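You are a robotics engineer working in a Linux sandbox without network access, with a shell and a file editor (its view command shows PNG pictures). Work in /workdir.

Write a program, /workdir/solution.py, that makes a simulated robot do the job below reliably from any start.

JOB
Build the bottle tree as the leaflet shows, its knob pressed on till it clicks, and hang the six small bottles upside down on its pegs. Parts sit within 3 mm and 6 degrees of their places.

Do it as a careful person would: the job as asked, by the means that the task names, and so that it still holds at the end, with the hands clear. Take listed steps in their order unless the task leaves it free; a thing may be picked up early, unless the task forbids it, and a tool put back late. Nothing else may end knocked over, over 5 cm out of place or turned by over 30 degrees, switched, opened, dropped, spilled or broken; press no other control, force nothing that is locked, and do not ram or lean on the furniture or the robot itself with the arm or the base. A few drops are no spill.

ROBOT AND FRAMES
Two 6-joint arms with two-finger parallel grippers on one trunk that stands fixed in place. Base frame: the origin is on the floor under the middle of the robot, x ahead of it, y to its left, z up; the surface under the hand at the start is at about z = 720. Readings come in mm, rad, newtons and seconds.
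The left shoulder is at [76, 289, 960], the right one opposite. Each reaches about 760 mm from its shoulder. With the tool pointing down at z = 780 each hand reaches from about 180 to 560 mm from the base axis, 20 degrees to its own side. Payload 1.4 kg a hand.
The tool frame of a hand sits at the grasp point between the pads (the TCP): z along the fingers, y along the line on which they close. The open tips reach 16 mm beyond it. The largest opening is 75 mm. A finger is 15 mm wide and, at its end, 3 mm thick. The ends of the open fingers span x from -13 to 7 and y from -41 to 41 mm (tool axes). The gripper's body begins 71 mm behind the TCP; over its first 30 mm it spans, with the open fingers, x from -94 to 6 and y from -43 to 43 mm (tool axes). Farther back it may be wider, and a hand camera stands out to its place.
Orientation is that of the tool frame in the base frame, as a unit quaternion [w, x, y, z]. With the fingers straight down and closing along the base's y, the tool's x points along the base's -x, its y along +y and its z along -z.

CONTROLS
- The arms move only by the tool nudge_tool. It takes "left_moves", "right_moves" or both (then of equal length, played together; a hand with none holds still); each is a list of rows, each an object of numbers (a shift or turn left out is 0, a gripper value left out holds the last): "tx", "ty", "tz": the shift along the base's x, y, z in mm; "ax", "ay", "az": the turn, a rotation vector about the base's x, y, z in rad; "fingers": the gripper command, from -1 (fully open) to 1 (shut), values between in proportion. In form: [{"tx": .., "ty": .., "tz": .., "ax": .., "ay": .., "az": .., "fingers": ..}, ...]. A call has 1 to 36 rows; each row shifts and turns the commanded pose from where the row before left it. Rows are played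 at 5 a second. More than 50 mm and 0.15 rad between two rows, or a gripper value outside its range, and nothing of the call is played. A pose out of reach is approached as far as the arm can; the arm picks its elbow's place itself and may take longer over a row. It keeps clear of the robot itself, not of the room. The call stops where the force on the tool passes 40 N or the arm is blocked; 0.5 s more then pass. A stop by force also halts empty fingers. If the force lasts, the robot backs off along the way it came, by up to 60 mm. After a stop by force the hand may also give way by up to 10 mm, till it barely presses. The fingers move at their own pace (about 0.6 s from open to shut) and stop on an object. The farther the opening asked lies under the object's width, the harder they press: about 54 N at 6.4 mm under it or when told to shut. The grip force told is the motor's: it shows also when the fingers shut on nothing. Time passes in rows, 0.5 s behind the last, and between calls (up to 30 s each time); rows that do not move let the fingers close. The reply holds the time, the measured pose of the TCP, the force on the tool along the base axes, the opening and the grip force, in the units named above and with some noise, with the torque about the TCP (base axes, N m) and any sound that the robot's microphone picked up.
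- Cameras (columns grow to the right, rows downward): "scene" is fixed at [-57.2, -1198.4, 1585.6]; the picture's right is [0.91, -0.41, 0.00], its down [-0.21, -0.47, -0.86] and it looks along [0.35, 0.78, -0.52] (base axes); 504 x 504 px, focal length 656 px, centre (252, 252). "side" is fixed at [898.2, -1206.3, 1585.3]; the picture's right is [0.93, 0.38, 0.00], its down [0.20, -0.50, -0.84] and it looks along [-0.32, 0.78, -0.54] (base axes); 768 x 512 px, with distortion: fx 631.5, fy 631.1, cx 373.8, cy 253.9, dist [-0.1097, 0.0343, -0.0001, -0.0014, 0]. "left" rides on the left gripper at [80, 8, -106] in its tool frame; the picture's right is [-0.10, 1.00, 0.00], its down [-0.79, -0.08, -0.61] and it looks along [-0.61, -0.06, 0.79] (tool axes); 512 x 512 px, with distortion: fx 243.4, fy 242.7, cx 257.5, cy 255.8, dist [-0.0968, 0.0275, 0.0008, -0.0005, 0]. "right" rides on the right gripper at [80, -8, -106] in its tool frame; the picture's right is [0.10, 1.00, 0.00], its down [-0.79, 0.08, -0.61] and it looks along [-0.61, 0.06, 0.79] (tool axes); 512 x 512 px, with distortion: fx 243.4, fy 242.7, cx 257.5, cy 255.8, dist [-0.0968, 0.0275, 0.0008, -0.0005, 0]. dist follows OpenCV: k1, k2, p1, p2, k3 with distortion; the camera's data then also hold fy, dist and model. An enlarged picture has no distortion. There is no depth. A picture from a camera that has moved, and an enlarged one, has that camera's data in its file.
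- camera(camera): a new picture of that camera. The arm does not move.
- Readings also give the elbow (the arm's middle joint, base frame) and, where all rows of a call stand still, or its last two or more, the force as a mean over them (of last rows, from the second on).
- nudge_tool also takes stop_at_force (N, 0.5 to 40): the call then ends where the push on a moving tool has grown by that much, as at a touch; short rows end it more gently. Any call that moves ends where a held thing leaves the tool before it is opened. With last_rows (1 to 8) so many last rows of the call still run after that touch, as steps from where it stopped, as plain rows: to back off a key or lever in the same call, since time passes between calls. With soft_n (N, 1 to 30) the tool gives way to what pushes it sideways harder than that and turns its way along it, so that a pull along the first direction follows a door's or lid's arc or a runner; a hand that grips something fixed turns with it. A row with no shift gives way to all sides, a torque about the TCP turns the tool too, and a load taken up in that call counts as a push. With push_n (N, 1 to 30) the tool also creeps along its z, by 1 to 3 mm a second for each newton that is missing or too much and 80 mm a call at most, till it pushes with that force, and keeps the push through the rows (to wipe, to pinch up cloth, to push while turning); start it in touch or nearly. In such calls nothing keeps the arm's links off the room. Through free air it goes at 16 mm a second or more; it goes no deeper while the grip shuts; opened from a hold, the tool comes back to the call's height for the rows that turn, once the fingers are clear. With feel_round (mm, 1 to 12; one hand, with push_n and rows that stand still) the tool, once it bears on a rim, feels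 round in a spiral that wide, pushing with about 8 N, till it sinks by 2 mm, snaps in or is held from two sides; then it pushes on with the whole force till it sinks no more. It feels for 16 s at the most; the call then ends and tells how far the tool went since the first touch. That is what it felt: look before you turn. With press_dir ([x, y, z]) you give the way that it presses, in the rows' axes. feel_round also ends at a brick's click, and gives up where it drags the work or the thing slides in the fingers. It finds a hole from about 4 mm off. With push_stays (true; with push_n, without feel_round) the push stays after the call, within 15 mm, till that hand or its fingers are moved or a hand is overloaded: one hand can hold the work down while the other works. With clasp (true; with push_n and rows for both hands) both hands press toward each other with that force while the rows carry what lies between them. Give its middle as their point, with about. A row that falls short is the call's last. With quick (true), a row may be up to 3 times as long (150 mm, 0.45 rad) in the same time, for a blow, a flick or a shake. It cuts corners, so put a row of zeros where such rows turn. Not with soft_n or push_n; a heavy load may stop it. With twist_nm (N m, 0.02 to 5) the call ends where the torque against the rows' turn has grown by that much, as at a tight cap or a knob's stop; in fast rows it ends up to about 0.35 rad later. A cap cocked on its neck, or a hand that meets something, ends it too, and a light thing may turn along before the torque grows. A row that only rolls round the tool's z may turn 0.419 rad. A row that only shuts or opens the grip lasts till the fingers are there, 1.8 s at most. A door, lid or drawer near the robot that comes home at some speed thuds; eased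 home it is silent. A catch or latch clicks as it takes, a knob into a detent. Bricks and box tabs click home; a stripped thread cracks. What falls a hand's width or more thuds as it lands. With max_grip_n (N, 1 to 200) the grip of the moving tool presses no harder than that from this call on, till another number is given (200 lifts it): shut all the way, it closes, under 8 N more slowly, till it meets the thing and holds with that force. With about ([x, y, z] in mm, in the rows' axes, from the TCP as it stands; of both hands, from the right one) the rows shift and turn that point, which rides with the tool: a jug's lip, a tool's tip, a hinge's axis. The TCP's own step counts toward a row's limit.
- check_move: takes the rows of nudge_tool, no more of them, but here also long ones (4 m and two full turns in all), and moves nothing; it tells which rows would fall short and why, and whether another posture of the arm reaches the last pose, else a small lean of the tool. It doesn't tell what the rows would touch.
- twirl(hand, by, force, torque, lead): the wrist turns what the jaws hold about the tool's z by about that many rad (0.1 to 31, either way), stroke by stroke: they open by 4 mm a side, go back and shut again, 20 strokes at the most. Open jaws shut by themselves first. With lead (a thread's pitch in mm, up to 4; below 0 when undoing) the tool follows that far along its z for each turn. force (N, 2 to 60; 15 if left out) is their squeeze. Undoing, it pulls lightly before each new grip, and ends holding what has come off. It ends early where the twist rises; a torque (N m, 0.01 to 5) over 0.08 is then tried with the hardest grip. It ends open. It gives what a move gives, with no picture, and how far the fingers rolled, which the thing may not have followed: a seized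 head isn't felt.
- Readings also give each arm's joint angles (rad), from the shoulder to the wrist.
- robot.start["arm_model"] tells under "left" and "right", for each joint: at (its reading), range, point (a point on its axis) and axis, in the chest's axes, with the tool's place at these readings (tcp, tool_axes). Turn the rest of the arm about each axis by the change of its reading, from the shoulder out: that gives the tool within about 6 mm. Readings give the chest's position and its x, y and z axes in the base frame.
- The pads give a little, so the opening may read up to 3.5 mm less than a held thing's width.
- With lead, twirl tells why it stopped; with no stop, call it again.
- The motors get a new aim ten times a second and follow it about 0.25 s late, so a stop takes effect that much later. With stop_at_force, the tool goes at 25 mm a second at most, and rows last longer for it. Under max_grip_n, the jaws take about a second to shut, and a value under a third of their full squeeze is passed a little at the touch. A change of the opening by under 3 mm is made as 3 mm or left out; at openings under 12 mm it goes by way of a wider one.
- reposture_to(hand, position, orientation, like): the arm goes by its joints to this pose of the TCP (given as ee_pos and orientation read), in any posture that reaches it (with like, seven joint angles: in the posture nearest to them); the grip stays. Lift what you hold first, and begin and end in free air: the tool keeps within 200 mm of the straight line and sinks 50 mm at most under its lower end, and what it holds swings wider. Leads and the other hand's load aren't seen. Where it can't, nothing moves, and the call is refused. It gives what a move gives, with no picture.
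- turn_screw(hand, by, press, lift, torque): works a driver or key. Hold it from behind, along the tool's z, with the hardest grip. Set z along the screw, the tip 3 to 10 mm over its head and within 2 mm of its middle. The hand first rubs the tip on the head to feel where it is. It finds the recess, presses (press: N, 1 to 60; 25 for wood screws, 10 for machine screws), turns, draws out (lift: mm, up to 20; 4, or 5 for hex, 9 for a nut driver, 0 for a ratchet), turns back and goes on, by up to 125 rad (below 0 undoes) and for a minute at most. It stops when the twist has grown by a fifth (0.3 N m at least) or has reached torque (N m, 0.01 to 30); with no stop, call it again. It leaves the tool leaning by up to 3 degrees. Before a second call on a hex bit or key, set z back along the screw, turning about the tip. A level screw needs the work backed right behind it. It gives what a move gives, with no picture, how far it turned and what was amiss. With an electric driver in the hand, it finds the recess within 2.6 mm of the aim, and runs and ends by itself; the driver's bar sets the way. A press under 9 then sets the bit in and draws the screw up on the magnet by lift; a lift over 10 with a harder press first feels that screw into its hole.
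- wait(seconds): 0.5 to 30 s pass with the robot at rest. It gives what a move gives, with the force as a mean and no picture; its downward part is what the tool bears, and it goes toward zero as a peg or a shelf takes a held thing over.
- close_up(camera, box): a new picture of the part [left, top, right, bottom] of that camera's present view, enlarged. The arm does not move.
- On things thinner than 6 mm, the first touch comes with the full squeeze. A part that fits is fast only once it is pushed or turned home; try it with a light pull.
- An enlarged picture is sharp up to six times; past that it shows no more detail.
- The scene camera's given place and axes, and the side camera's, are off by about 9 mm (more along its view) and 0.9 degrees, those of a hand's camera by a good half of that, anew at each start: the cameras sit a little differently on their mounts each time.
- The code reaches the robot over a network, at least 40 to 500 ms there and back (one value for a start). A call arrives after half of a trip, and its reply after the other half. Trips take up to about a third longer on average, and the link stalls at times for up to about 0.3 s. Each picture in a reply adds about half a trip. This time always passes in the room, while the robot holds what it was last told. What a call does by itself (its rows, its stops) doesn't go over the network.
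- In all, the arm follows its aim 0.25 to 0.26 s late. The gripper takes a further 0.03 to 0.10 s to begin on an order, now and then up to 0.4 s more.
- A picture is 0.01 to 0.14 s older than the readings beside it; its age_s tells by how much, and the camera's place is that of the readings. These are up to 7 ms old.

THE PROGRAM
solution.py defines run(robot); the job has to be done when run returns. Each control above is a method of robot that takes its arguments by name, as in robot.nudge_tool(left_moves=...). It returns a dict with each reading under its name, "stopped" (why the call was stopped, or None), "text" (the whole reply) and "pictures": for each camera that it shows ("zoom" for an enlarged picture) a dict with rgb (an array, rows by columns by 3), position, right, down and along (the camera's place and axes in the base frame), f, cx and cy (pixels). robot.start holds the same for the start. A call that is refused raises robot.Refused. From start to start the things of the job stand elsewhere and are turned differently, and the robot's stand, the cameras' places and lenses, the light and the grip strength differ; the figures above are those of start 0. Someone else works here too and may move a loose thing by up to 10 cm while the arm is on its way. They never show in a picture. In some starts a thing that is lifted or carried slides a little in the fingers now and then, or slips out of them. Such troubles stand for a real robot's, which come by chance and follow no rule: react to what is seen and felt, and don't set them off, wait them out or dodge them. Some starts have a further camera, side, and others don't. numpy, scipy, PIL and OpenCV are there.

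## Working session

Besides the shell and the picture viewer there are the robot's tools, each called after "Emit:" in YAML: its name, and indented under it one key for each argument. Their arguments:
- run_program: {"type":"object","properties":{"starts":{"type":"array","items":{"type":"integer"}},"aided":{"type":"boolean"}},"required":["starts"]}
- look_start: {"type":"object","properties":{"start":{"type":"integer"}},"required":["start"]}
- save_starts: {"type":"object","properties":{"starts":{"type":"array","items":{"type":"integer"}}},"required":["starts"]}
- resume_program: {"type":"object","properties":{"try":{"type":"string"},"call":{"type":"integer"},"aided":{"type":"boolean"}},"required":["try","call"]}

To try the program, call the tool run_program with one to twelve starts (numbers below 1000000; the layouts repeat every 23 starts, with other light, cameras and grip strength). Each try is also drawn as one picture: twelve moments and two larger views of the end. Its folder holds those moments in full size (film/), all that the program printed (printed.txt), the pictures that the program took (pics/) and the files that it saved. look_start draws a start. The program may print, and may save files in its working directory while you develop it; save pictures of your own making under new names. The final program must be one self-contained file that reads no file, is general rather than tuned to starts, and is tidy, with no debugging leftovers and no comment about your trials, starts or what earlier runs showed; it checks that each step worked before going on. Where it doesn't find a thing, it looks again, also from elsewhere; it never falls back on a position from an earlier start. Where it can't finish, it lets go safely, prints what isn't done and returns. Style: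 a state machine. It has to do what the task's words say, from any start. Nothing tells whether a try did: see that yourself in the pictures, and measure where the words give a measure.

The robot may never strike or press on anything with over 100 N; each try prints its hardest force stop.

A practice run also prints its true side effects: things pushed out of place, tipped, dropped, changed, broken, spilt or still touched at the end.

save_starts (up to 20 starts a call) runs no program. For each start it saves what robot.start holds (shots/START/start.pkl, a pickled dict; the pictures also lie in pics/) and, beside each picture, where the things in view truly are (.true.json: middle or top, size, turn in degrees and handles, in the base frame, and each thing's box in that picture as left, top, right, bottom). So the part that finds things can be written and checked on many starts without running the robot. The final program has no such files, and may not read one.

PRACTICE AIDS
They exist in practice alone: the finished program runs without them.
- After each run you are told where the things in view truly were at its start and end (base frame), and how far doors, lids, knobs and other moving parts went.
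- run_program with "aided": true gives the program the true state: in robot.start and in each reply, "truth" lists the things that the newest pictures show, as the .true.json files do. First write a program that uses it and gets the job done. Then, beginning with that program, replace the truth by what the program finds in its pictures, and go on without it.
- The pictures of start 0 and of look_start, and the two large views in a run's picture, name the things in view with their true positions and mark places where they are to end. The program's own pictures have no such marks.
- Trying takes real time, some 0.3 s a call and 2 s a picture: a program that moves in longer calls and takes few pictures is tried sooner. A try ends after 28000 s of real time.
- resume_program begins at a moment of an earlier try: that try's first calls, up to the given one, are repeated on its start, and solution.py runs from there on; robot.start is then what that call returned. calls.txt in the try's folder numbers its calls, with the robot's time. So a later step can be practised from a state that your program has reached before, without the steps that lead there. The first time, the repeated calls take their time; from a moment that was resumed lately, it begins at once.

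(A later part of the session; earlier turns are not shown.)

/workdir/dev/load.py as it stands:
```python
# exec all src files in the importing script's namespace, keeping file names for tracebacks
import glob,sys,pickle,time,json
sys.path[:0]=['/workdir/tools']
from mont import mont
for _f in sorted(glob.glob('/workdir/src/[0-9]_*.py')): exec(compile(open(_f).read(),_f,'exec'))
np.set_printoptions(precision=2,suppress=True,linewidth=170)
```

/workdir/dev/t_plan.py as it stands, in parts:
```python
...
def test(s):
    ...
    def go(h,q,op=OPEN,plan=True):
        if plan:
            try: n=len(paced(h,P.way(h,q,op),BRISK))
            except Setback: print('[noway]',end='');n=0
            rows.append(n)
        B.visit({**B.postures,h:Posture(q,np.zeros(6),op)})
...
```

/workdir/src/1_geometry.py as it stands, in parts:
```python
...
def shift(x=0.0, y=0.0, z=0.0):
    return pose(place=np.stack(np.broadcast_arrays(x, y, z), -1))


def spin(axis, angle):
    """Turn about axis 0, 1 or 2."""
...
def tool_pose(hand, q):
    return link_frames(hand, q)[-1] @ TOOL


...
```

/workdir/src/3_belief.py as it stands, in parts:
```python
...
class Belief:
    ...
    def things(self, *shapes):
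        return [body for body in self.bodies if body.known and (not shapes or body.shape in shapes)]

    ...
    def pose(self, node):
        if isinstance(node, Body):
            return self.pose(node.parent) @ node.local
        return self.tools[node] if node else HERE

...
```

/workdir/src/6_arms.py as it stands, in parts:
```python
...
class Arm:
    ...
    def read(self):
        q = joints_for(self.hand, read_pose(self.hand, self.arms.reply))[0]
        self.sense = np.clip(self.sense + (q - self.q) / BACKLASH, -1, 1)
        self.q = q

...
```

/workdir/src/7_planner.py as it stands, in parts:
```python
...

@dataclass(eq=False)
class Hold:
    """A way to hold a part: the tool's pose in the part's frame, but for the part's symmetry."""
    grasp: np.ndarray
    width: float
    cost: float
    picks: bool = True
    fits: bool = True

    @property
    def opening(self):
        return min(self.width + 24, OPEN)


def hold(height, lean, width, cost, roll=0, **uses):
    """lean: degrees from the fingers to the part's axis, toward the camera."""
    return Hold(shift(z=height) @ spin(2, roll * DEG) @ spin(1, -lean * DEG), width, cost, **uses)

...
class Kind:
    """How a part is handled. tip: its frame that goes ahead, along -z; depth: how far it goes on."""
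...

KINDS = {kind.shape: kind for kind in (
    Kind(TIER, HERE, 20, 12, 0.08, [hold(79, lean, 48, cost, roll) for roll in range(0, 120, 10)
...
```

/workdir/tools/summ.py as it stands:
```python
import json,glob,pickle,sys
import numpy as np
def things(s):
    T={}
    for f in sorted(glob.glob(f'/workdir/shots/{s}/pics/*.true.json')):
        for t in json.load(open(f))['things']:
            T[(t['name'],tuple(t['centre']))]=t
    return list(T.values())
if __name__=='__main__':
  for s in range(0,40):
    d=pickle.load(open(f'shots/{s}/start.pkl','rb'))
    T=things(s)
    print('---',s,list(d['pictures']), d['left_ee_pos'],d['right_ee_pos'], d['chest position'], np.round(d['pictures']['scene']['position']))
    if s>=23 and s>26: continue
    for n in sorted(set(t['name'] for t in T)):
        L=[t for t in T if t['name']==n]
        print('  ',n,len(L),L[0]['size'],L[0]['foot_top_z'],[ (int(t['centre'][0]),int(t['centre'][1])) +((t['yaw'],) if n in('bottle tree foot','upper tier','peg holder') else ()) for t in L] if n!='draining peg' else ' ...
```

```bash
cd /workdir/dev && export OMP_NUM_THREADS=1 OPENBLAS_NUM_THREADS=1; python - <<'E'
s=open('../src/7_planner.py').read()
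a=s.index('    width: float\n'); b=s.index("@dataclass(eq=False)\nclass Kind")
s=s[:a]+'''    width: float
    opening: float
    cost: float
    picks: bool = True
    fits: bool = True


def grasp_at(height, lean, ahead=0.0, roll=0.0):
    """The part's axis runs so far ahead of the TCP, lean degrees from the fingers toward the camera."""
    return shift(z=height) @ spin(2, roll * DEG) @ spin(1, -lean * DEG) @ shift(z=-ahead)


'''+s[b:]
a=s.index('KINDS = {'); b=s.index("@dataclass(eq=False)\nclass Seat")
s=s[:a]+'''FROM_ABOVE = ((-175, 0), (-160, 0), (-145, 0.3), (-130, 0.8), (-115, 2))
KINDS = {kind.shape: kind for kind in (
    Kind(TIER, HERE, 20, 12, 0.08, [Hold(grasp_at(80, lean, 8, roll), 48, 63, cost)
                                    for lean, cost in FROM_ABOVE for roll in (-10, 0, 10, 50, 60, 70)]),
    Kind(KNOB, HERE, 12, 24, 0.02, [Hold(grasp_at(28, lean, 3), 40, 64, cost) for lean, cost in FROM_ABOVE]),
    Kind(PEG, HERE, SOCKET_DEPTH, 12, 0.02, [Hold(grasp_at(90, lean), 15, 39, cost)
                                             for lean, cost in ((-150, 0), (-135, 0), (-120, 0.8))]),
    Kind(BOTTLE, shift(z=BOTTLE_LENGTH) @ FLIP, PEG_LENGTH - SOCKET_DEPTH, 3, 0.12,
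         [Hold(grasp_at(132, lean), 26, 52, cost, fits=False)
          for lean, cost in ((-150, 0.3), (-135, 0), (-120, 0.3), (-105, 1))]
         + [Hold(grasp_at(32, lean), 53, OPEN, cost, picks=False) for lean, cost in ((30, 0), (45, 0), (60, 0.8))]))}


'''+s[b:]
open('../src/7_planner.py','w').write(s)
s=open('t_plan.py').read()
s=s.replace("except Setback: print('[noway]',end='');n=0","except Setback: print('[noway]',h,B.pose(h)[:3,3],tool_pose(h,q)[:3,3],[b.shape.name for b in B.things() if b.parent==h]);n=0")
open('t_plan.py','w').write(s)
E
(python t_plan.py $(seq 0 11) > ../tmp/o1.txt 2>&1 &  python t_plan.py $(seq 12 22) > ../tmp/o2.txt 2>&1; wait); cat ../tmp/o1.txt ../tmp/o2.txt
```

```text
[noway] left [ 300.  330. 1020.] [438.91 312.18 904.35] []
0 foot [429. -71.] L-130:0.1 L-145:0.5 R-135:0.2 L-150:0.2 L-150:0.2 R-135:0.2 R-135:0.6 (r-45)R-135:0.2 r1090>L30:0.7 l1069>R30:0.3 (r45)r910>L45:0.3 r1032>L30:0.1 (r-75)r1058>L30:0.2 (r-120)r1145>L30:0.2  | rows 940 max 41 21s
[noway] right [ 300. -330. 1020.] [383.42  20.69 932.92] []
[noway] right [358.67  78.56 963.55] [ 495.41 -248.54  986.36] ['bottle']
[noway] left [ 300.  330. 1020.] [445.44 245.93 950.43] []
1 foot [547. -56.] L-130:0.9 L-130:0.5 L-150:0.1 R-135:0.6 (r60)L-135:0.3 L-150:0.1 L-120:0.8 (r75)L-135:0.2 l963>R30:0.2 r958>L30:0.2 (r60)r853>L45:0.2 r880>L30:0.0 (r-60)r871>L45:0.1 (r-90)(r-30)r984>L45:0.1  | rows 973 max 40 46s
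[noway] left [391.2  -69.26 961.98] [ 414.69   55.92 1089.06] ['bottle']
2 foot [586. -46.] R-130:0.0 L-130:1.4 L-150:0.1 L-135:0.1 (r-105)L-135:0.1 L-150:0.0 (r45)L-135:0.2 (r-105)L-135:0.2 r897>L30:0.1 (r45)r875>L45:0.3 (r-79)(r-30)r849>L45:0.2 r964>L30:0.0 (r45)r854>L60:0.3 (r-90)r913>L60:0.9  | rows 1081 max 37 24s
3 foot [486. -38.] L-130:0.6 L-145:0.8 R-135:0.3 L-150:0.2 L-150:0.2 R-135:0.1 R-120:0.5 (r60)L-150:0.2 r1090>L30:0.5 (r-45)r1020>L45:0.3 (r105)r1056>L45:0.2 r1061>L30:0.1 (r-45)r936>L45:0.5 (r105)there is no way to bring a bottle to its place | rows 916 max 40 14s
4 foot [453. -14.] L-145:0.0 L-145:0.4 L-150:0.2 L-150:0.2 R-135:1.6 R-135:0.1 R-135:0.1 (r30)L-150:0.4 r1099>L30:0.4 r944>L60:1.0 (r60)r1017>L45:0.2 r1055>L30:0.1 (r-45)r1064>NOFIT | rows 792 max 35 15s
5 foot [427.   4.] L-160:0.5 L-145:0.4 L-135:0.2 L-150:0.5 R-120:0.4 L-150:0.1 L-135:0.1 (r60)L-135:0.2 r1090>L30:0.2 r936>L60:0.7 (r75)r1062>L45:0.3 r1055>L30:0.1 (r-15)r1085>L60:0.3 there is no way to bring a bottle to its place | rows 851 max 36 14s
6 foot [501.  58.] L-145:0.2 L-145:0.4 L-150:0.2 L-150:0.3 (l60)L-135:0.2 L-150:0.1 L-135:0.2 (l60)L-135:0.4 r1059>L30:0.2 r929>L45:0.4 (l75)r960>L45:0.2 r971>L30:0.1 (l-30)r1108>L45:0.2 (l52)(l45)r1052>L45:0.3  | rows 871 max 27 13s
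[noway] left [ 300.  330. 1020.] [ 467.51  301.05 1027.49] []
7 foot [470. -71.] L-145:0.2 L-145:1.1 R-135:0.3 L-150:0.2 L-150:0.2 R-135:0.1 R-135:0.2 (r60)L-150:0.2 r1090>L30:0.6 (r45)r972>L45:0.2 (r-105)r1052>L45:0.3 r1064>L30:0.0 (r60)r1120>L45:0.2 (r90)(r30)r1111>NOFIT | rows 957 max 41 19s
8 foot [ 537. -128.] L-115:0.6 there is no way to bring a knob to its place | rows 30 max 17 0s
[noway] left [ 270.  400. 1050.] [511.41  17.24 986.63] []
[noway] left [ 270.  400. 1050.] [ 385.85 -111.66  911.19] []
[noway] left [ 372.95 -162.82  941.55] [ 456.23  310.02 1132.34] ['bottle']
9 foot [398. 158.] L-160:0.3 L-160:0.7 L-150:0.2 L-150:0.8 L-135:1.2 L-150:0.3 L-150:0.5 (l45)L-135:0.2 r1018>L30:0.3 r994>L45:0.7 (l-45)l875>R45:0.2 l1042>R30:0.1 r1037>L45:0.4 (l75)r925>L45:0.5  | rows 912 max 36 26s
[noway] left [ 300.  330. 1020.] [443.56 315.79 908.59] []
10 foot [ 447. -109.] L-145:0.6 L-130:0.3 R-135:0.2 R-135:0.3 L-120:0.6 L-150:0.1 L-135:0.2 R-120:0.2 r932>L30:0.3 (r30)r911>L45:0.3 (r120)r896>L45:0.3 r1060>L30:0.1 (r-60)r851>L45:0.4 (r-120)r892>L45:0.4  | rows 1057 max 41 34s
11 foot [598. -88.] L-115:0.5 there is no way to bring a knob to its place | rows 23 max 12 1s
12 foot [500. -49.] L-130:0.3 L-130:0.3 R-135:0.2 L-150:0.1 L-135:0.2 L-150:0.1 R-135:0.4 (r60)L-135:0.4 r1027>L30:0.2 l1027>R30:0.3 (r75)r929>L45:0.2 r1028>L30:0.1 (r-45)r1076>NOFIT | rows 777 max 30 16s
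13 foot [ 485. -162.] L-130:1.0 L-130:1.1 L-150:0.1 R-150:0.6 R-120:0.6 L-150:0.1 R-135:0.1 (r30)L-135:0.2 r1090>L30:0.1 (r60)r876>L45:0.2 (r90)(r30)r880>L45:0.2 r869>L30:0.0 there is no way to bring a bottle to its place | rows 820 max 31 21s
[noway] left [ 346.34   49.92 1013.03] [ 381.78 -161.24 1132.23] ['bottle']
14 foot [413.   3.] L-160:0.3 L-160:1.1 R-135:0.2 L-135:0.3 R-120:0.8 L-150:0.2 L-135:0.1 R-120:0.2 l1125>R30:0.2 r1075>L30:0.7 r975>L60:0.6 r1051>L45:0.2 r1053>L60:0.2 (r90)r1060>L45:3.1  | rows 945 max 33 19s
[noway] left [ 300.  330. 1020.] [ 396.43  266.   1017.61] []
15 foot [519.   8.] L-145:0.1 L-130:0.3 L-150:0.4 R-120:0.3 (r30)L-135:0.2 L-150:0.1 L-135:0.4 (r75)L-135:0.2 r1059>L30:0.3 l1027>R30:0.1 (l60)r960>L45:0.2 r1035>L30:0.1 (r-45)r991>L45:0.1 (r-90)r1068>L60:0.8  | rows 951 max 35 19s
[noway] left [ 434.65  107.98 1062.58] [ 368.43 -181.18  986.36] ['bottle']
16 foot [477. -14.] L-145:0.5 L-145:0.5 L-150:0.2 L-135:0.2 R-120:0.2 L-150:0.1 L-135:0.5 (r60)L-135:0.2 r1090>L30:0.3 r1056>L60:0.3 (r75)r992>L45:0.2 r1146>L30:0.1 (r-45)r1083>L45:0.3 (r105)r1105>L45:0.3  | rows 931 max 29 15s
17 foot [388. -39.] L-145:0.1 L-145:0.4 L-150:0.2 R-135:0.3 L-150:0.8 R-135:0.2 R-135:0.2 L-135:0.5 r1065>L30:0.2 (r75)r1006>L45:0.4 (l120)r1039>NOFIT | rows 621 max 32 11s
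[noway] right [ 708. -420.  907.] [374.49 190.69 933.21] ['bottle']
18 foot [564. -50.] L-130:0.2 L-130:0.6 L-150:0.1 R-135:0.1 (r45)L-135:0.2 L-150:0.0 R-120:0.3 (r60)L-135:0.3 r897>L30:0.1 (r-45)r859>L45:0.1 (r90)r906>L60:1.1 r1073>L30:0.1 (r-30)r869>L45:0.3 (r60)(r60)r889>L45:0.2  | rows 1066 max 35 42s
[noway] left [ 300.  330. 1020.] [ 482.34   31.56 1006.13] []
19 foot [461. -38.] L-145:0.2 L-145:0.5 L-150:0.2 R-135:0.1 L-150:0.2 L-150:0.1 L-120:0.2 (r60)L-135:0.2 r1090>L30:0.3 l1104>R30:0.3 (r60)r1056>L45:0.3 r1068>L30:0.1 (r-45)r1014>L45:0.3 (r90)(r30)r1053>L45:0.2  | rows 904 max 33 20s
[noway] right [ 521. -558.  907.] [427.17 196.14 941.17] ['bottle']
20 foot [ 539. -102.] R-130:0.2 R-145:0.5 L-150:0.1 R-135:0.1 L-120:0.4 L-150:0.1 R-135:0.4 (r-60)R-135:0.2 r1026>L30:0.1 l1006>R30:0.3 (r90)r892>L45:0.2 r998>L30:0.0 (r-60)r988>L45:0.2 (r-90)(r-30)r878>L45:0.2  | rows 984 max 34 33s
[noway] left [ 300.  330. 1020.] [ 406.73  142.59 1038.7 ] []
21 foot [523. -14.] L-145:0.6 L-130:0.3 L-150:0.1 L-150:0.4 R-120:0.3 L-150:0.1 L-120:0.4 (r60)L-135:0.2 r1090>L30:0.2 l1007>R30:0.2 (r60)r1056>L45:0.3 r1043>L30:0.1 (r-45)r1002>L45:0.1 (r-90)r1094>L60:1.6  | rows 923 max 37 21s
22 foot [468.  64.] L-160:0.6 L-145:0.4 L-150:0.2 L-150:0.3 (r60)L-150:0.3 L-150:0.1 L-150:0.6 (l75)L-150:0.3 l1069>R30:0.2 r1065>L30:0.5 (r60)r1062>L45:0.3 r1095>L30:0.1 (r-30)r1076>L45:0.3 (r68)(r30)r1048>L45:0.3  | rows 937 max 31 20s
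```

```bash
cd /workdir && ls -la . src dev tools 2>/dev/null | head -120 && wc -l src/*.py
```

```text
.:
total 52
drwxr-xr-x 10 agent agent 4096 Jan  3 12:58 .
drwxr-xr-x 22 root  root  4096 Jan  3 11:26 ..
drwxr-xr-x  2 agent agent 4096 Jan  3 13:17 dev
drwxr-xr-x  2 agent agent 4096 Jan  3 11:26 pics
drwxr-xr-x 25 agent agent 4096 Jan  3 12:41 runs
drwxr-xr-x 42 agent agent 4096 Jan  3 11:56 shots
-rw-r--r--  1 agent agent 5874 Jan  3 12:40 solution.py
drwxr-xr-x  2 agent agent 4096 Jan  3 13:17 src
drwxr-xr-x  3 agent agent 4096 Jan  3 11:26 start0
drwxr-xr-x  2 agent agent 4096 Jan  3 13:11 tmp
drwxr-xr-x  2 agent agent 4096 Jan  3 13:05 tools

dev:
total 96
drwxr-xr-x  2 agent agent 4096 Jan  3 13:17 .
drwxr-xr-x 10 agent agent 4096 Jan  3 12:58 ..
-rw-r--r--  1 agent agent 1491 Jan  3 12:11 cal1.py
-rw-r--r--  1 agent agent 2983 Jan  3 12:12 cal2.py
-rw-r--r--  1 agent agent 2036 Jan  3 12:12 cal3.py
-rw-r--r--  1 agent agent 2286 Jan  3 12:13 cal4.py
-rw-r--r--  1 agent agent  666 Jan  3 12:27 cal5.py
-rw-r--r--  1 agent agent 2350 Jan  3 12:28 cal6.py
-rw-r--r--  1 agent agent 2712 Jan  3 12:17 col.py
-rw-r--r--  1 agent agent 3905 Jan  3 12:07 exp1.py
-rw-r--r--  1 agent agent 3278 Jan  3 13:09 finger.py
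-rw-r--r--  1 agent agent  832 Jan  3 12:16 grip.py
-rw-r--r--  1 agent agent 3428 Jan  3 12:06 kin.py
-rw-r--r--  1 agent agent  337 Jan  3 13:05 load.py
-rw-r--r--  1 agent agent 1411 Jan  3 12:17 reach1.py
-rw-r--r--  1 agent agent  915 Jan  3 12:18 reach2.py
-rw-r--r--  1 agent agent  523 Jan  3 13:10 show.py
-rw-r--r--  1 agent agent 1280 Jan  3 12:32 stiff.py
-rw-r--r--  1 agent agent 1655 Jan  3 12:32 stiff2.py
-rw-r--r--  1 agent agent  578 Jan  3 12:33 stiff3.py
-rw-r--r--  1 agent agent 3025 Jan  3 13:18 t_plan.py
-rw-r--r--  1 agent agent 1943 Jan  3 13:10 t_survey.py
-rw-r--r--  1 agent agent 5074 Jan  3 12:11 vis0.py

src:
total 112
drwxr-xr-x  2 agent agent  4096 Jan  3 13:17 .
drwxr-xr-x 10 agent agent  4096 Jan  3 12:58 ..
-rw-r--r--  1 agent agent  6412 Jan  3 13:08 1_geometry.py
-rw-r--r--  1 agent agent 13962 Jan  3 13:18 2_shapes.py
-rw-r--r--  1 agent agent  5897 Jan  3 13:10 3_belief.py
-rw-r--r--  1 agent agent 13802 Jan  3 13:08 4_vision.py
-rw-r--r--  1 agent agent  8281 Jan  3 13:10 5_eyes.py
-rw-r--r--  1 agent agent  6284 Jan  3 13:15 6_arms.py
-rw-r--r--  1 agent agent 17481 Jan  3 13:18 7_planner.py
-rw-r--r--  1 agent agent 13175 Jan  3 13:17 8_job.py

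tools:
total 20
drwxr-xr-x  2 agent agent 4096 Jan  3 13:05 .
drwxr-xr-x 10 agent agent 4096 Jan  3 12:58 ..
-rw-r--r--  1 agent agent  563 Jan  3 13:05 build.py
-rw-r--r--  1 agent agent  661 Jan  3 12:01 mont.py
-rw-r--r--  1 agent agent  870 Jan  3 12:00 summ.py
  175 src/1_geometry.py
  255 src/2_shapes.py
  145 src/3_belief.py
  259 src/4_vision.py
  156 src/5_eyes.py
  142 src/6_arms.py
  341 src/7_planner.py
  291 src/8_job.py
 1764 total
```

```bash
cd /workdir && cat src/0*.py 2>/dev/null; cat src/1_geometry.py src/2_shapes.py
```

```text
"""Builds the bottle tree as its leaflet shows and hangs the six bottles on its pegs.

The arms and cameras are not where they are read to be, so one Kalman filter holds their errors
together with the poses of all things, and every picture is matched against models of the parts.
A state machine works through the leaflet on top of that. Lengths are in mm, angles in rad.
"""
from dataclasses import dataclass, replace

import cv2
import numpy as np
from scipy.linalg import block_diag
from scipy.sparse.csgraph import dijkstra
from scipy.spatial import ConvexHull
from scipy.spatial.transform import Rotation

# ------------------------------------------------------------------------------------- geometry

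TABLE = 720.0
UP = np.array([0.0, 0.0, 1.0])
DEG = np.pi / 180


def norm(v):
    return np.linalg.norm(v, axis=-1)


def unit(v):
    v = np.asarray(v, float)
    return v / np.maximum(norm(v), 1e-12)[..., None]


def wrap(angle, period=2 * np.pi):
    return (angle + period / 2) % period - period / 2


def ramp(value, low, high):
    return np.clip((value - low) / (high - low), 0, 1)


def pose(axes=np.eye(3), place=(0, 0, 0)):
    """4 x 4 poses; like most of this section it takes whole arrays of them."""
    axes, place = np.asarray(axes, float), np.asarray(place, float)
    T = np.zeros(np.broadcast_shapes(axes.shape[:-2], place.shape[:-1]) + (4, 4))
    T[..., :3, :3], T[..., :3, 3], T[..., 3, 3] = axes, place, 1
    return T


def shift(x=0.0, y=0.0, z=0.0):
    return pose(place=np.stack(np.broadcast_arrays(x, y, z), -1))


def spin(axis, angle):
    """Turn about axis 0, 1 or 2."""
    angle = np.asarray(angle, float)
    T = np.zeros(angle.shape + (4, 4))
    i, j = (axis + 1) % 3, (axis + 2) % 3
    T[..., axis, axis] = T[..., 3, 3] = 1
    T[..., i, i] = T[..., j, j] = np.cos(angle)
    T[..., j, i], T[..., i, j] = np.sin(angle), -np.sin(angle)
    return T


def inverse(T):
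    axes = np.swapaxes(T[..., :3, :3], -1, -2)
    return pose(axes, -(axes @ T[..., :3, 3:])[..., 0])


def carry(T, points):
    """Points of the frame T, given in the frame around it."""
    place = T[..., None, :3, 3] if T.ndim > 2 else T[:3, 3]
    return np.asarray(points, float) @ np.swapaxes(T[..., :3, :3], -1, -2) + place


def pose_of_step(step):
    """A step is a shift and a rotation vector."""
    return pose(Rotation.from_rotvec(step[..., 3:]).as_matrix(), step[..., :3])


def step_of_pose(T):
    return np.concatenate([T[..., :3, 3], Rotation.from_matrix(T[..., :3, :3]).as_rotvec()], -1)


def adjoint(T):
    """Takes a small step in the frame T to the same motion in the frame around it."""
    axes = T[:3, :3]
    return np.block([[axes, np.cross(T[:3, 3], axes.T).T], [np.zeros((3, 3)), axes]])


def angle_between(a, b):
    return np.arccos(np.clip((unit(a) * unit(b)).sum(-1), -1, 1))


def yaw_of(T):
    return np.arctan2(T[..., 1, 0], T[..., 0, 0])


def spread(*sigmas):
    """Covariance of independent errors."""
    return np.diag(np.square(np.hstack(sigmas).astype(float)))


FLIP = spin(0, np.pi)

# ----------------------------------------------------------------------------------- kinematics

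SIDE = {'left': 1.0, 'right': -1.0}
OTHER = {'left': 'right', 'right': 'left'}
SHOULDER = {hand: np.array([60.0, 300.0 * side, 960.0]) for hand, side in SIDE.items()}
SHOULDER_LINK, UPPER_ARM, WRIST_LINK = 20.0, 264.0, 74.0
FOREARM = np.array([245.0, 0.0, 60.0])
WRIST_TO_TCP = np.array([44.0, 0.0, 166.3])
TOOL = spin(1, np.pi / 2) @ shift(*WRIST_TO_TCP)
JOINT_AXES = (2, 1, 1, 1, 2, 0)
JOINT_LOW = np.array([-2.58, -1.535, -1.535, -1.535, -1.535, -2.059])
JOINT_HIGH = np.array([2.58, 2.059, 1.483, 1.535, 1.535, 2.059])
LINK_MASSES = ((0.0, (0, 0, 0)), (1.2, (0, 0, 132)), (1.0, (130, 0, 55)), (0.45, (60, 0, 50)),
               (0.35, (20, 0, 0)), (0.75, (81, 0, -9)))


def link_frames(hand, q):
    """The frames behind each of the six joints."""
    q = np.asarray(q, float)
    places = (SHOULDER[hand], (SHOULDER_LINK, 0, 0), (0, 0, UPPER_ARM), FOREARM,
              (WRIST_LINK, 0, 0), (0, 0, 0))
    frames = [np.eye(4)]
    for joint, (axis, place) in enumerate(zip(JOINT_AXES, places)):
        link = spin(axis, q[..., joint])
        link[..., :3, 3] = place
        frames.append(frames[-1] @ link)
    return frames[1:]


def tool_pose(hand, q):
    return link_frames(hand, q)[-1] @ TOOL


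def joints_for(hand, T):
    """Joint angles for tool poses, and the room they leave (below zero: out of reach)."""
    wrist = T[..., :3, 3] - T[..., :3, :3] @ WRIST_TO_TCP - SHOULDER[hand]
    base = np.arctan2(wrist[..., 1], wrist[..., 0])
    M = spin(2, -base)[..., :3, :3] @ T[..., :3, :3] @ TOOL[:3, :3].T
    pitch = np.arctan2(-M[..., 2, 0], M[..., 0, 0])
    out = norm(wrist[..., :2]) - SHOULDER_LINK - WRIST_LINK * np.cos(pitch)
    high = wrist[..., 2] + WRIST_LINK * np.sin(pitch)
    fore = norm(FOREARM)
    stretch = (out ** 2 + high ** 2 - UPPER_ARM ** 2 - fore ** 2) / (2 * UPPER_ARM * fore)
    bend = np.arccos(np.clip(stretch, -1, 1))
    lift = np.arctan2(out, high) - np.arctan2(fore * np.sin(bend), UPPER_ARM + fore * np.cos(bend))
    elbow = bend - np.arctan2(FOREARM[0], FOREARM[2])
    q = np.stack([base, lift, elbow, pitch - lift - elbow, np.arcsin(np.clip(M[..., 1, 0], -1, 1)),
                  np.arctan2(-M[..., 1, 2], M[..., 1, 1])], -1)
    return q, np.minimum(np.minimum(q - JOINT_LOW, JOINT_HIGH - q).min(-1), bend - 0.25)


def joint_steps(hand, q):
    """Columns: the motion that each joint gives the tool, as a small step in the base frame."""
    frames = link_frames(hand, q)
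    axes = np.array([frame[:3, axis] for frame, axis in zip(frames, JOINT_AXES)])
    return np.vstack([np.cross([frame[:3, 3] for frame in frames], axes).T, axes.T])


def gravity_torques(hand, q, load):
    """N m at the joints, with a load in kg between the fingers."""
    frames, steps = link_frames(hand, q), joint_steps(hand, q)
    weights = [(link, mass, carry(frames[link], middle))
               for link, (mass, middle) in enumerate(LINK_MASSES)]
    weights.append((5, load, (frames[5] @ TOOL)[:3, 3]))
    return sum(-0.00981 * mass * (np.r_[UP, np.cross(place, UP)] @ steps) * (np.arange(6) <= link)
               for link, mass, place in weights)


def read_pose(hand, reply):
    w, x, y, z = reply[hand + '_orientation']
    return pose(Rotation.from_quat([x, y, z, w]).as_matrix(), reply[hand + '_ee_pos'])

# --------------------------------------------------------------------------------------- shapes

SAMPLE = 0.5


def sampled(length):
    """Fractions along a line, and for each the widest spacing in mm at which it is used."""
    count = max(int(length / SAMPLE), 1)
    index = np.arange(count) + 4096 - count // 2
    return (np.arange(count) + 0.5) / count, SAMPLE * np.minimum(index & -index, 64)


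def pass_by(origin, points, centres):
    """How closely the rays from the origin to the points pass the centres."""
    rays, centres = points - origin, np.atleast_2d(centres) - origin
    along, lengths = rays @ centres.T, (rays ** 2).sum(1)[:, None]
    part = np.clip(along / lengths, 0, 1)
    return np.sqrt(np.abs((centres ** 2).sum(1) - 2 * part * along + part ** 2 * lengths))


class Shape:
    """A part in its own frame: its outline for the cameras and its solids for the planner.

    lathes: (frame, profile of radius and height, indices of the corners that show as creases).
    hulls: corners of convex pieces. wires: (start, end, normals of the two faces, shows as crease).
    solids: cylinders and rings (frame, outer radius, inner radius, bottom, top).
    period: the turn about z after which it looks the same; 0 if it is round.
    """

    def __init__(self, name, colour, lathes=(), hulls=(), wires=(), solids=(), period=0.0):
        self.name, self.colour, self.period = name, colour, period
        self.edges, self.flanks, self.cones = [], [], []
        for lathe in lathes:
            self.add_lathe(*lathe)
        for start, end, first, second, crease in wires:
            start, line = np.asarray(start, float), np.subtract(end, start)
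            part, spacing = sampled(norm(line))
            self.add_edge(start + np.outer(part, line), unit(line), unit(first), unit(second),
                          True, crease, spacing)
        self.edges = np.vstack(self.edges or [np.zeros((0, 15))])
        self.flanks = np.vstack(self.flanks or [np.zeros((0, 11))])
        self.cones = np.reshape(self.cones, (-1, 9))
        self.hulls = [ConvexHull(corners).equations for corners in hulls]
        self.solids = np.reshape([[*carry(frame, UP * (low + high) / 2), *frame[:3, 2],
                                   (outer - inner) / 2, (outer + inner) / 2, (high - low) / 2]
                                  for frame, outer, inner, low, high in solids], (-1, 9))
        corners = np.vstack([self.edges[:, :3], *hulls])
        self.middle = (corners.min(0) + corners.max(0)) / 2
        self.radius = norm(corners - self.middle).max()

    def add_edge(self, points, tangents, first, second, convex, crease, spacing):
        edge = np.zeros((len(points), 15))
        edge[:, :3], edge[:, 3:6], edge[:, 6:9], edge[:, 9:12] = points, tangents, first, second
        edge[:, 12], edge[:, 13], edge[:, 14] = convex, crease, spacing
        self.edges.append(edge)

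    def add_lathe(self, frame, profile, creases):
        profile, axis = np.array(profile, float), frame[:3, 2]
        lines = np.diff(profile, axis=0)
        normals = unit(lines[:, ::-1] * [1, -1])
        for k, ((radius, height), line, normal) in enumerate(zip(profile, lines, normals)):
            rise = line[1] or 0.01
            self.cones.append([*carry(frame, UP * height), *axis * np.sign(rise), radius,
                               line[0] / abs(rise), abs(rise)])
            if normal[0] > 0.05:
                part, spacing = sampled(norm(line))
                flank = np.zeros((len(part), 11))
                flank[:, :3] = carry(frame, np.outer(height + part * line[1], UP))
                flank[:, 3:6], flank[:, 6], flank[:, 7:9] = axis, radius + part * line[0], normal
                flank[:, 9] = spacing
                self.flanks += [flank + side * np.eye(11)[10] for side in (-1, 1)]
            if k and radius:
                part, spacing = sampled(2 * np.pi * radius)
                out = (frame @ spin(2, 2 * np.pi * part))[:, :3, 0]
                before = normals[k - 1]
                self.add_edge(carry(frame, UP * height) + radius * out, np.cross(axis, out),
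                              before[0] * out + before[1] * axis, normal[0] * out + normal[1] * axis,
                              before[0] * normal[1] > before[1] * normal[0], k in creases, spacing)

    def outline(self, eye, spacing):
        """Points, tangents and normals of the lines that face the eye, and which are silhouettes.

        spacing is the angle between points, seen from the eye.
        """
        edges = self.edges[self.edges[:, 14] >= spacing * norm(self.edges[:, :3] - eye)]
        first, second = [(edges[:, k:k + 3] * (eye - edges[:, :3])).sum(1) > 0 for k in (6, 9)]
        rim = (first != second) & (edges[:, 12] > 0)
        shown = rim | (first & second & (edges[:, 13] > 0))
        edges, rim = edges[shown], rim[shown]

        flanks = self.flanks[self.flanks[:, 9] >= spacing * norm(self.flanks[:, :3] - eye)]
        centre, axis, radius, outward, upward, _, side = np.split(flanks, (3, 6, 7, 8, 9, 10), 1)
        above = ((eye - centre) * axis).sum(1, keepdims=True)
        towards = eye - centre - above * axis
        cosine = (radius - upward / outward * above) / (norm(towards)[:, None] + 1e-9)
        out = cosine * unit(towards) + side * np.sqrt(np.abs(1 - cosine ** 2)) * np.cross(axis, unit(towards))
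        exists = np.abs(cosine[:, 0]) < 1
        return (np.vstack([edges[:, :3], (centre + radius * out)[exists]]),
                np.vstack([edges[:, 3:6], (outward * axis - upward * out)[exists]]),
                np.vstack([unit(edges[:, 6:9] + edges[:, 9:12]), (outward * out + upward * axis)[exists]]),
                np.r_[rim, np.ones(exists.sum(), bool)])

    def hides(self, eye, points):
        """Which of the points lie behind this shape, seen from the eye."""
        hidden = pass_by(eye, points, self.middle)[:, 0] < self.radius
        if not hidden.any():
            return hidden
        rays = points[hidden] - eye
        start, axis = eye - self.cones[:, :3], self.cones[:, 3:6]
        radius, slope, length = self.cones[:, 6:].T
        height, climb = (start * axis).sum(1), rays @ axis.T
        radius = radius + slope * height
        a = (rays ** 2).sum(1)[:, None] - (1 + slope ** 2) * climb ** 2 + 1e-9
        b = rays @ start.T - climb * (height + slope * radius)
        square = b * b - a * ((start ** 2).sum(1) - height ** 2 - radius ** 2)
        hit = np.zeros(len(rays), bool)
        for side in (-1, 1):
            part = (side * np.sqrt(np.abs(square)) - b) / a
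            level = height + part * climb
            hit |= ((square > 0) & (part > 0) & (part < 1) & (level > 0) & (level < length)).any(1)
        for planes in self.hulls:
            rate = rays @ planes[:, :3].T + 1e-12
            part = -(planes[:, :3] @ eye + planes[:, 3]) / rate
            hit |= np.where(rate < 0, part, 0).max(1) < np.where(rate > 0, part, 1).min(1).clip(max=1)
        hidden[hidden] = hit
        return hidden


class Balls:
    """Rows of centre and radius that stand for the arms, which only ever hide things."""

    def __init__(self, balls):
        self.balls = balls

    def hides(self, eye, points):
        return (pass_by(eye, points, self.balls[:, :3]) < self.balls[:, 3]).any(1)


def prism(corners, bottom, top):
    """Hull and wires of an upright prism whose corners run anticlockwise."""
    corners = np.c_[corners, np.zeros(len(corners))]
    ends = np.roll(corners, -1, 0)
    normals = np.cross(ends - corners, UP)
    wires = []
    for start, end, before, normal in zip(corners, ends, np.roll(normals, 1, 0), normals):
        wires += [(start + UP * bottom, start + UP * top, before, normal, False),
                  (start + UP * top, end + UP * top, normal, UP, True),
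                  (start + UP * bottom, end + UP * bottom, normal, -UP, False)]
    return {'hulls': [np.vstack([corners + UP * bottom, corners + UP * top])], 'wires': wires}


def sockets_at(height):
    return [spin(2, k * 120 * DEG) @ shift(48.5, 0, height) @ spin(1, 38 * DEG) for k in range(3)]


HERE = np.eye(4)
COLUMN, COLUMN_TOP, TIER_TOP = 24.0, 110.0, 85.0
PEG_RADIUS, PEG_LENGTH, SOCKET_DEPTH = 7.5, 115.0, 28.0
BOTTLE_LENGTH = 160.0
FOOT_SOCKETS, TIER_SOCKETS = sockets_at(73.3), sockets_at(66.0)
SOCKET = [(0, -58), (10, -58), (13.3, -31), (13.3, -0.8), (12.5, 0), (8.6, 0), (7.6, -1),
          (7.6, -SOCKET_DEPTH), (0, -SOCKET_DEPTH)], (3, 6)
SPIGOT = [carry(spin(2, k * 120 * DEG), (7.6, side * 8.6, 0))[:2] for k in range(3) for side in (-1, 1)]
HOLES = [shift(x, y, 8) for x in (-50, 0, 50) for y in (-25, 25)]

FOOT = Shape(
    'foot', 'red', period=120 * DEG, **prism(SPIGOT, COLUMN_TOP, 128),
    lathes=[(HERE, [(0, 0), (119, 0), (129.3, 22), (126.3, 22), (116, 5), (40, 5), (COLUMN, 16),
                    (COLUMN, COLUMN_TOP - 1.2), (COLUMN - 1.2, COLUMN_TOP), (0, COLUMN_TOP)], (7,))]
    + [(socket, *SOCKET) for socket in FOOT_SOCKETS],
    solids=[(HERE, 120, -120, 0, 5), (HERE, 130, 117, 0, 22), (HERE, 36, -36, 0, 12),
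            (HERE, COLUMN, -COLUMN, 0, COLUMN_TOP), (HERE, 12, -12, COLUMN_TOP, 130)]
    + [(socket, 13.5, -13.5, -45, 0) for socket in FOOT_SOCKETS])
TIER = Shape(
    'upper tier', 'red', period=120 * DEG,
    lathes=[(HERE, [(0, 0), (COLUMN - 1, 0), (COLUMN, 1), (COLUMN, TIER_TOP - 1.2), (COLUMN - 1.2, TIER_TOP),
                    (9, TIER_TOP), (9, 95.5), (7.5, 97), (0, 97)], (3, 6))]
    + [(socket, *SOCKET) for socket in TIER_SOCKETS],
    solids=[(HERE, COLUMN, -COLUMN, 0, TIER_TOP), (HERE, 9, -9, TIER_TOP, 97)]
    + [(socket, 13.5, -13.5, -45, 0) for socket in TIER_SOCKETS])
KNOB = Shape(
    'knob', 'white',
    lathes=[(HERE, [(0, 0), (15, 0), (13, 20), (20, 24), (20, 31.4), (17.9, 34.8), (15.4, 36), (0, 36)], ())],
    solids=[(HERE, 15, -15, 0, 22), (HERE, 20, -20, 22, 36)])
PEG = Shape(
    'peg', 'white',
    lathes=[(HERE, [(0, 0), (6.5, 0), (PEG_RADIUS, 1.5), (PEG_RADIUS, PEG_LENGTH - 4), (5, PEG_LENGTH),
                    (0, PEG_LENGTH)], ())],
    solids=[(HERE, PEG_RADIUS, -PEG_RADIUS, 0, PEG_LENGTH)])
BOTTLE = Shape(
    'bottle', 'green',
    lathes=[(HERE, [(0, 0), (24.5, 0), (26.5, 2), (26.5, 80), (12.8, 108), (12.8, 153), (13.7, 155),
                    (13.7, 158.5), (12.5, BOTTLE_LENGTH), (0, BOTTLE_LENGTH)], ())],
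    solids=[(HERE, 26.5, -26.5, 0, 84), (HERE, 22, -22, 84, 96), (HERE, 17, -17, 96, 106),
            (HERE, 13.5, -13.5, 106, BOTTLE_LENGTH)])
HOLDER = Shape(
    'peg holder', 'brown', period=180 * DEG, **prism([(70, -45), (70, 45), (-70, 45), (-70, -45)], 0, 40),
    solids=[(shift(x, 0, 0), 45, -45, 0, 40) for x in (-25, 25)]
    + [(shift(x, y, 0), 18, -18, 0, 40) for x in (-56, 0, 56) for y in (-31, 31)])

OPEN = 74.9
FINGER_BACK = np.array([(5.5, 0, 16), (5.5, 2.6, 16), (6.4, 4.2, 4), (7.4, 5.6, -10), (8.4, 10.1, -25),
                        (9.5, 15.3, -40), (10.4, 19.4, -52), (10.9, 19.9, -60)])
FINGER_HEEL = np.array([(5.5, 0, 16), (-5.4, 0, 16.3), (-17.2, 0, 3), (-25.7, 0, -10), (-37, 0, -28)])
FINGERS = {side: Shape('finger', 'black', hulls=[(1, side, 1) * np.vstack(
    [FINGER_BACK[[1, 5]], FINGER_HEEL, [(x, y, -66) for x in (11, -70) for y in (0, 21)]])]) for side in (-1, 1)}
OPEN_FINGERS = Shape('open fingers', 'black', wires=[
    (*(line[k:k + 2] + (0, OPEN / 2, 0)) * (1, side, 1), np.multiply(front, (1, side, 1)),
     np.multiply(back, (1, side, 1)), False)
    for line, front, back in ((FINGER_BACK, (1, 0, -0.1), (0, 0.6, 1)), (FINGER_HEEL, (0, -1, 0), (-0.5, 0, 1)))
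    for k in range(len(line) - 1) for side in (-1, 1)])
PALM = Shape('palm', 'black', hulls=[[(x, y, z) for x in (8, -94) for y in (-45, 45) for z in (-59, -200)]])
FINGER_BALLS = np.array([(x, y, z, radius) for z, y, radius, row in (
    (14.5, 1.3, 1.7, (4, -4)), (8, 1.8, 2.2, (4, -3, -10)), (0, 2.3, 2.7, (4, -6, -16)), (-9, 2.8, 3.3, (4, -9, -22)),
    (-19, 4, 5, (3, -12, -27)), (-30, 6, 7, (2, -16, -34)), (-43, 9, 9, (1, -18, -37, -54)),
    (-57, 12, 12, (0, -21, -42, -63, -84))) for x in row])
PALM_BALLS = np.array([(x, y, -78, 15) for x in (-6, -31, -57, -82) for y in (-31, 0, 31)]
                      + [(-44, 0, z, 31) for z in (-108, -135, -162, -182)] + [(-80, 0, -100, 14)]
                      + [(x, 0, -120, 9) for x in (-5, 15, 35, 55)] + [(72, 0, -119, 13), (88, 0, -117, 23)])
LINK_BALLS = {1: np.array([(0, 0, 130, 38), (0, 0, 200, 38), (0, 0, 264, 45)]),
              2: np.array([(0, 0, 50, 45), (50, 0, 60, 35), (100, 0, 60, 33), (150, 0, 60, 33),
                           (195, 0, 60, 35), (245, 0, 60, 43)]),
              3: np.array([(35, 0, 55, 28), (74, 0, 50, 33), (74, 0, 72, 33)])}


def carry_balls(T, balls):
    centres = carry(T, balls[:, :3])
    return np.concatenate([centres, np.broadcast_to(balls[:, 3:], centres.shape[:-1] + (1,))], -1)


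def hand_balls(opening):
    """The hand in its tool frame, fingers first."""
    return np.vstack([(FINGER_BALLS + (0, opening / 2, 0, 0)) * (1, side, 1, 1) for side in (-1, 1)]
                     + [PALM_BALLS])


def arm_balls(hand, q, tool_balls):
    frames = link_frames(hand, q)
    return np.concatenate([carry_balls(frames[link], balls) for link, balls in LINK_BALLS.items()]
                          + [carry_balls(frames[5] @ TOOL, tool_balls)], -2)


def carry_solids(T, solids):
    return np.hstack([carry(T, solids[:, :3]), solids[:, 3:6] @ T[:3, :3].T, solids[:, 6:]])


def distances(points, solids):
    """Signed distance of each point from the nearest of the solids."""
    centres, axes = solids[:, :3], solids[:, 3:6]
    along = points @ axes.T - (centres * axes).sum(1)
    square = (points ** 2).sum(-1)[..., None] - 2 * points @ centres.T + (centres ** 2).sum(1)
    across = np.abs(np.sqrt(np.abs(square - along ** 2)) - solids[:, 7]) - solids[:, 6]
    along = np.abs(along) - solids[:, 8]
    return (np.maximum(along, across).clip(max=0) + np.hypot(along.clip(0), across.clip(0))).min(-1)
```

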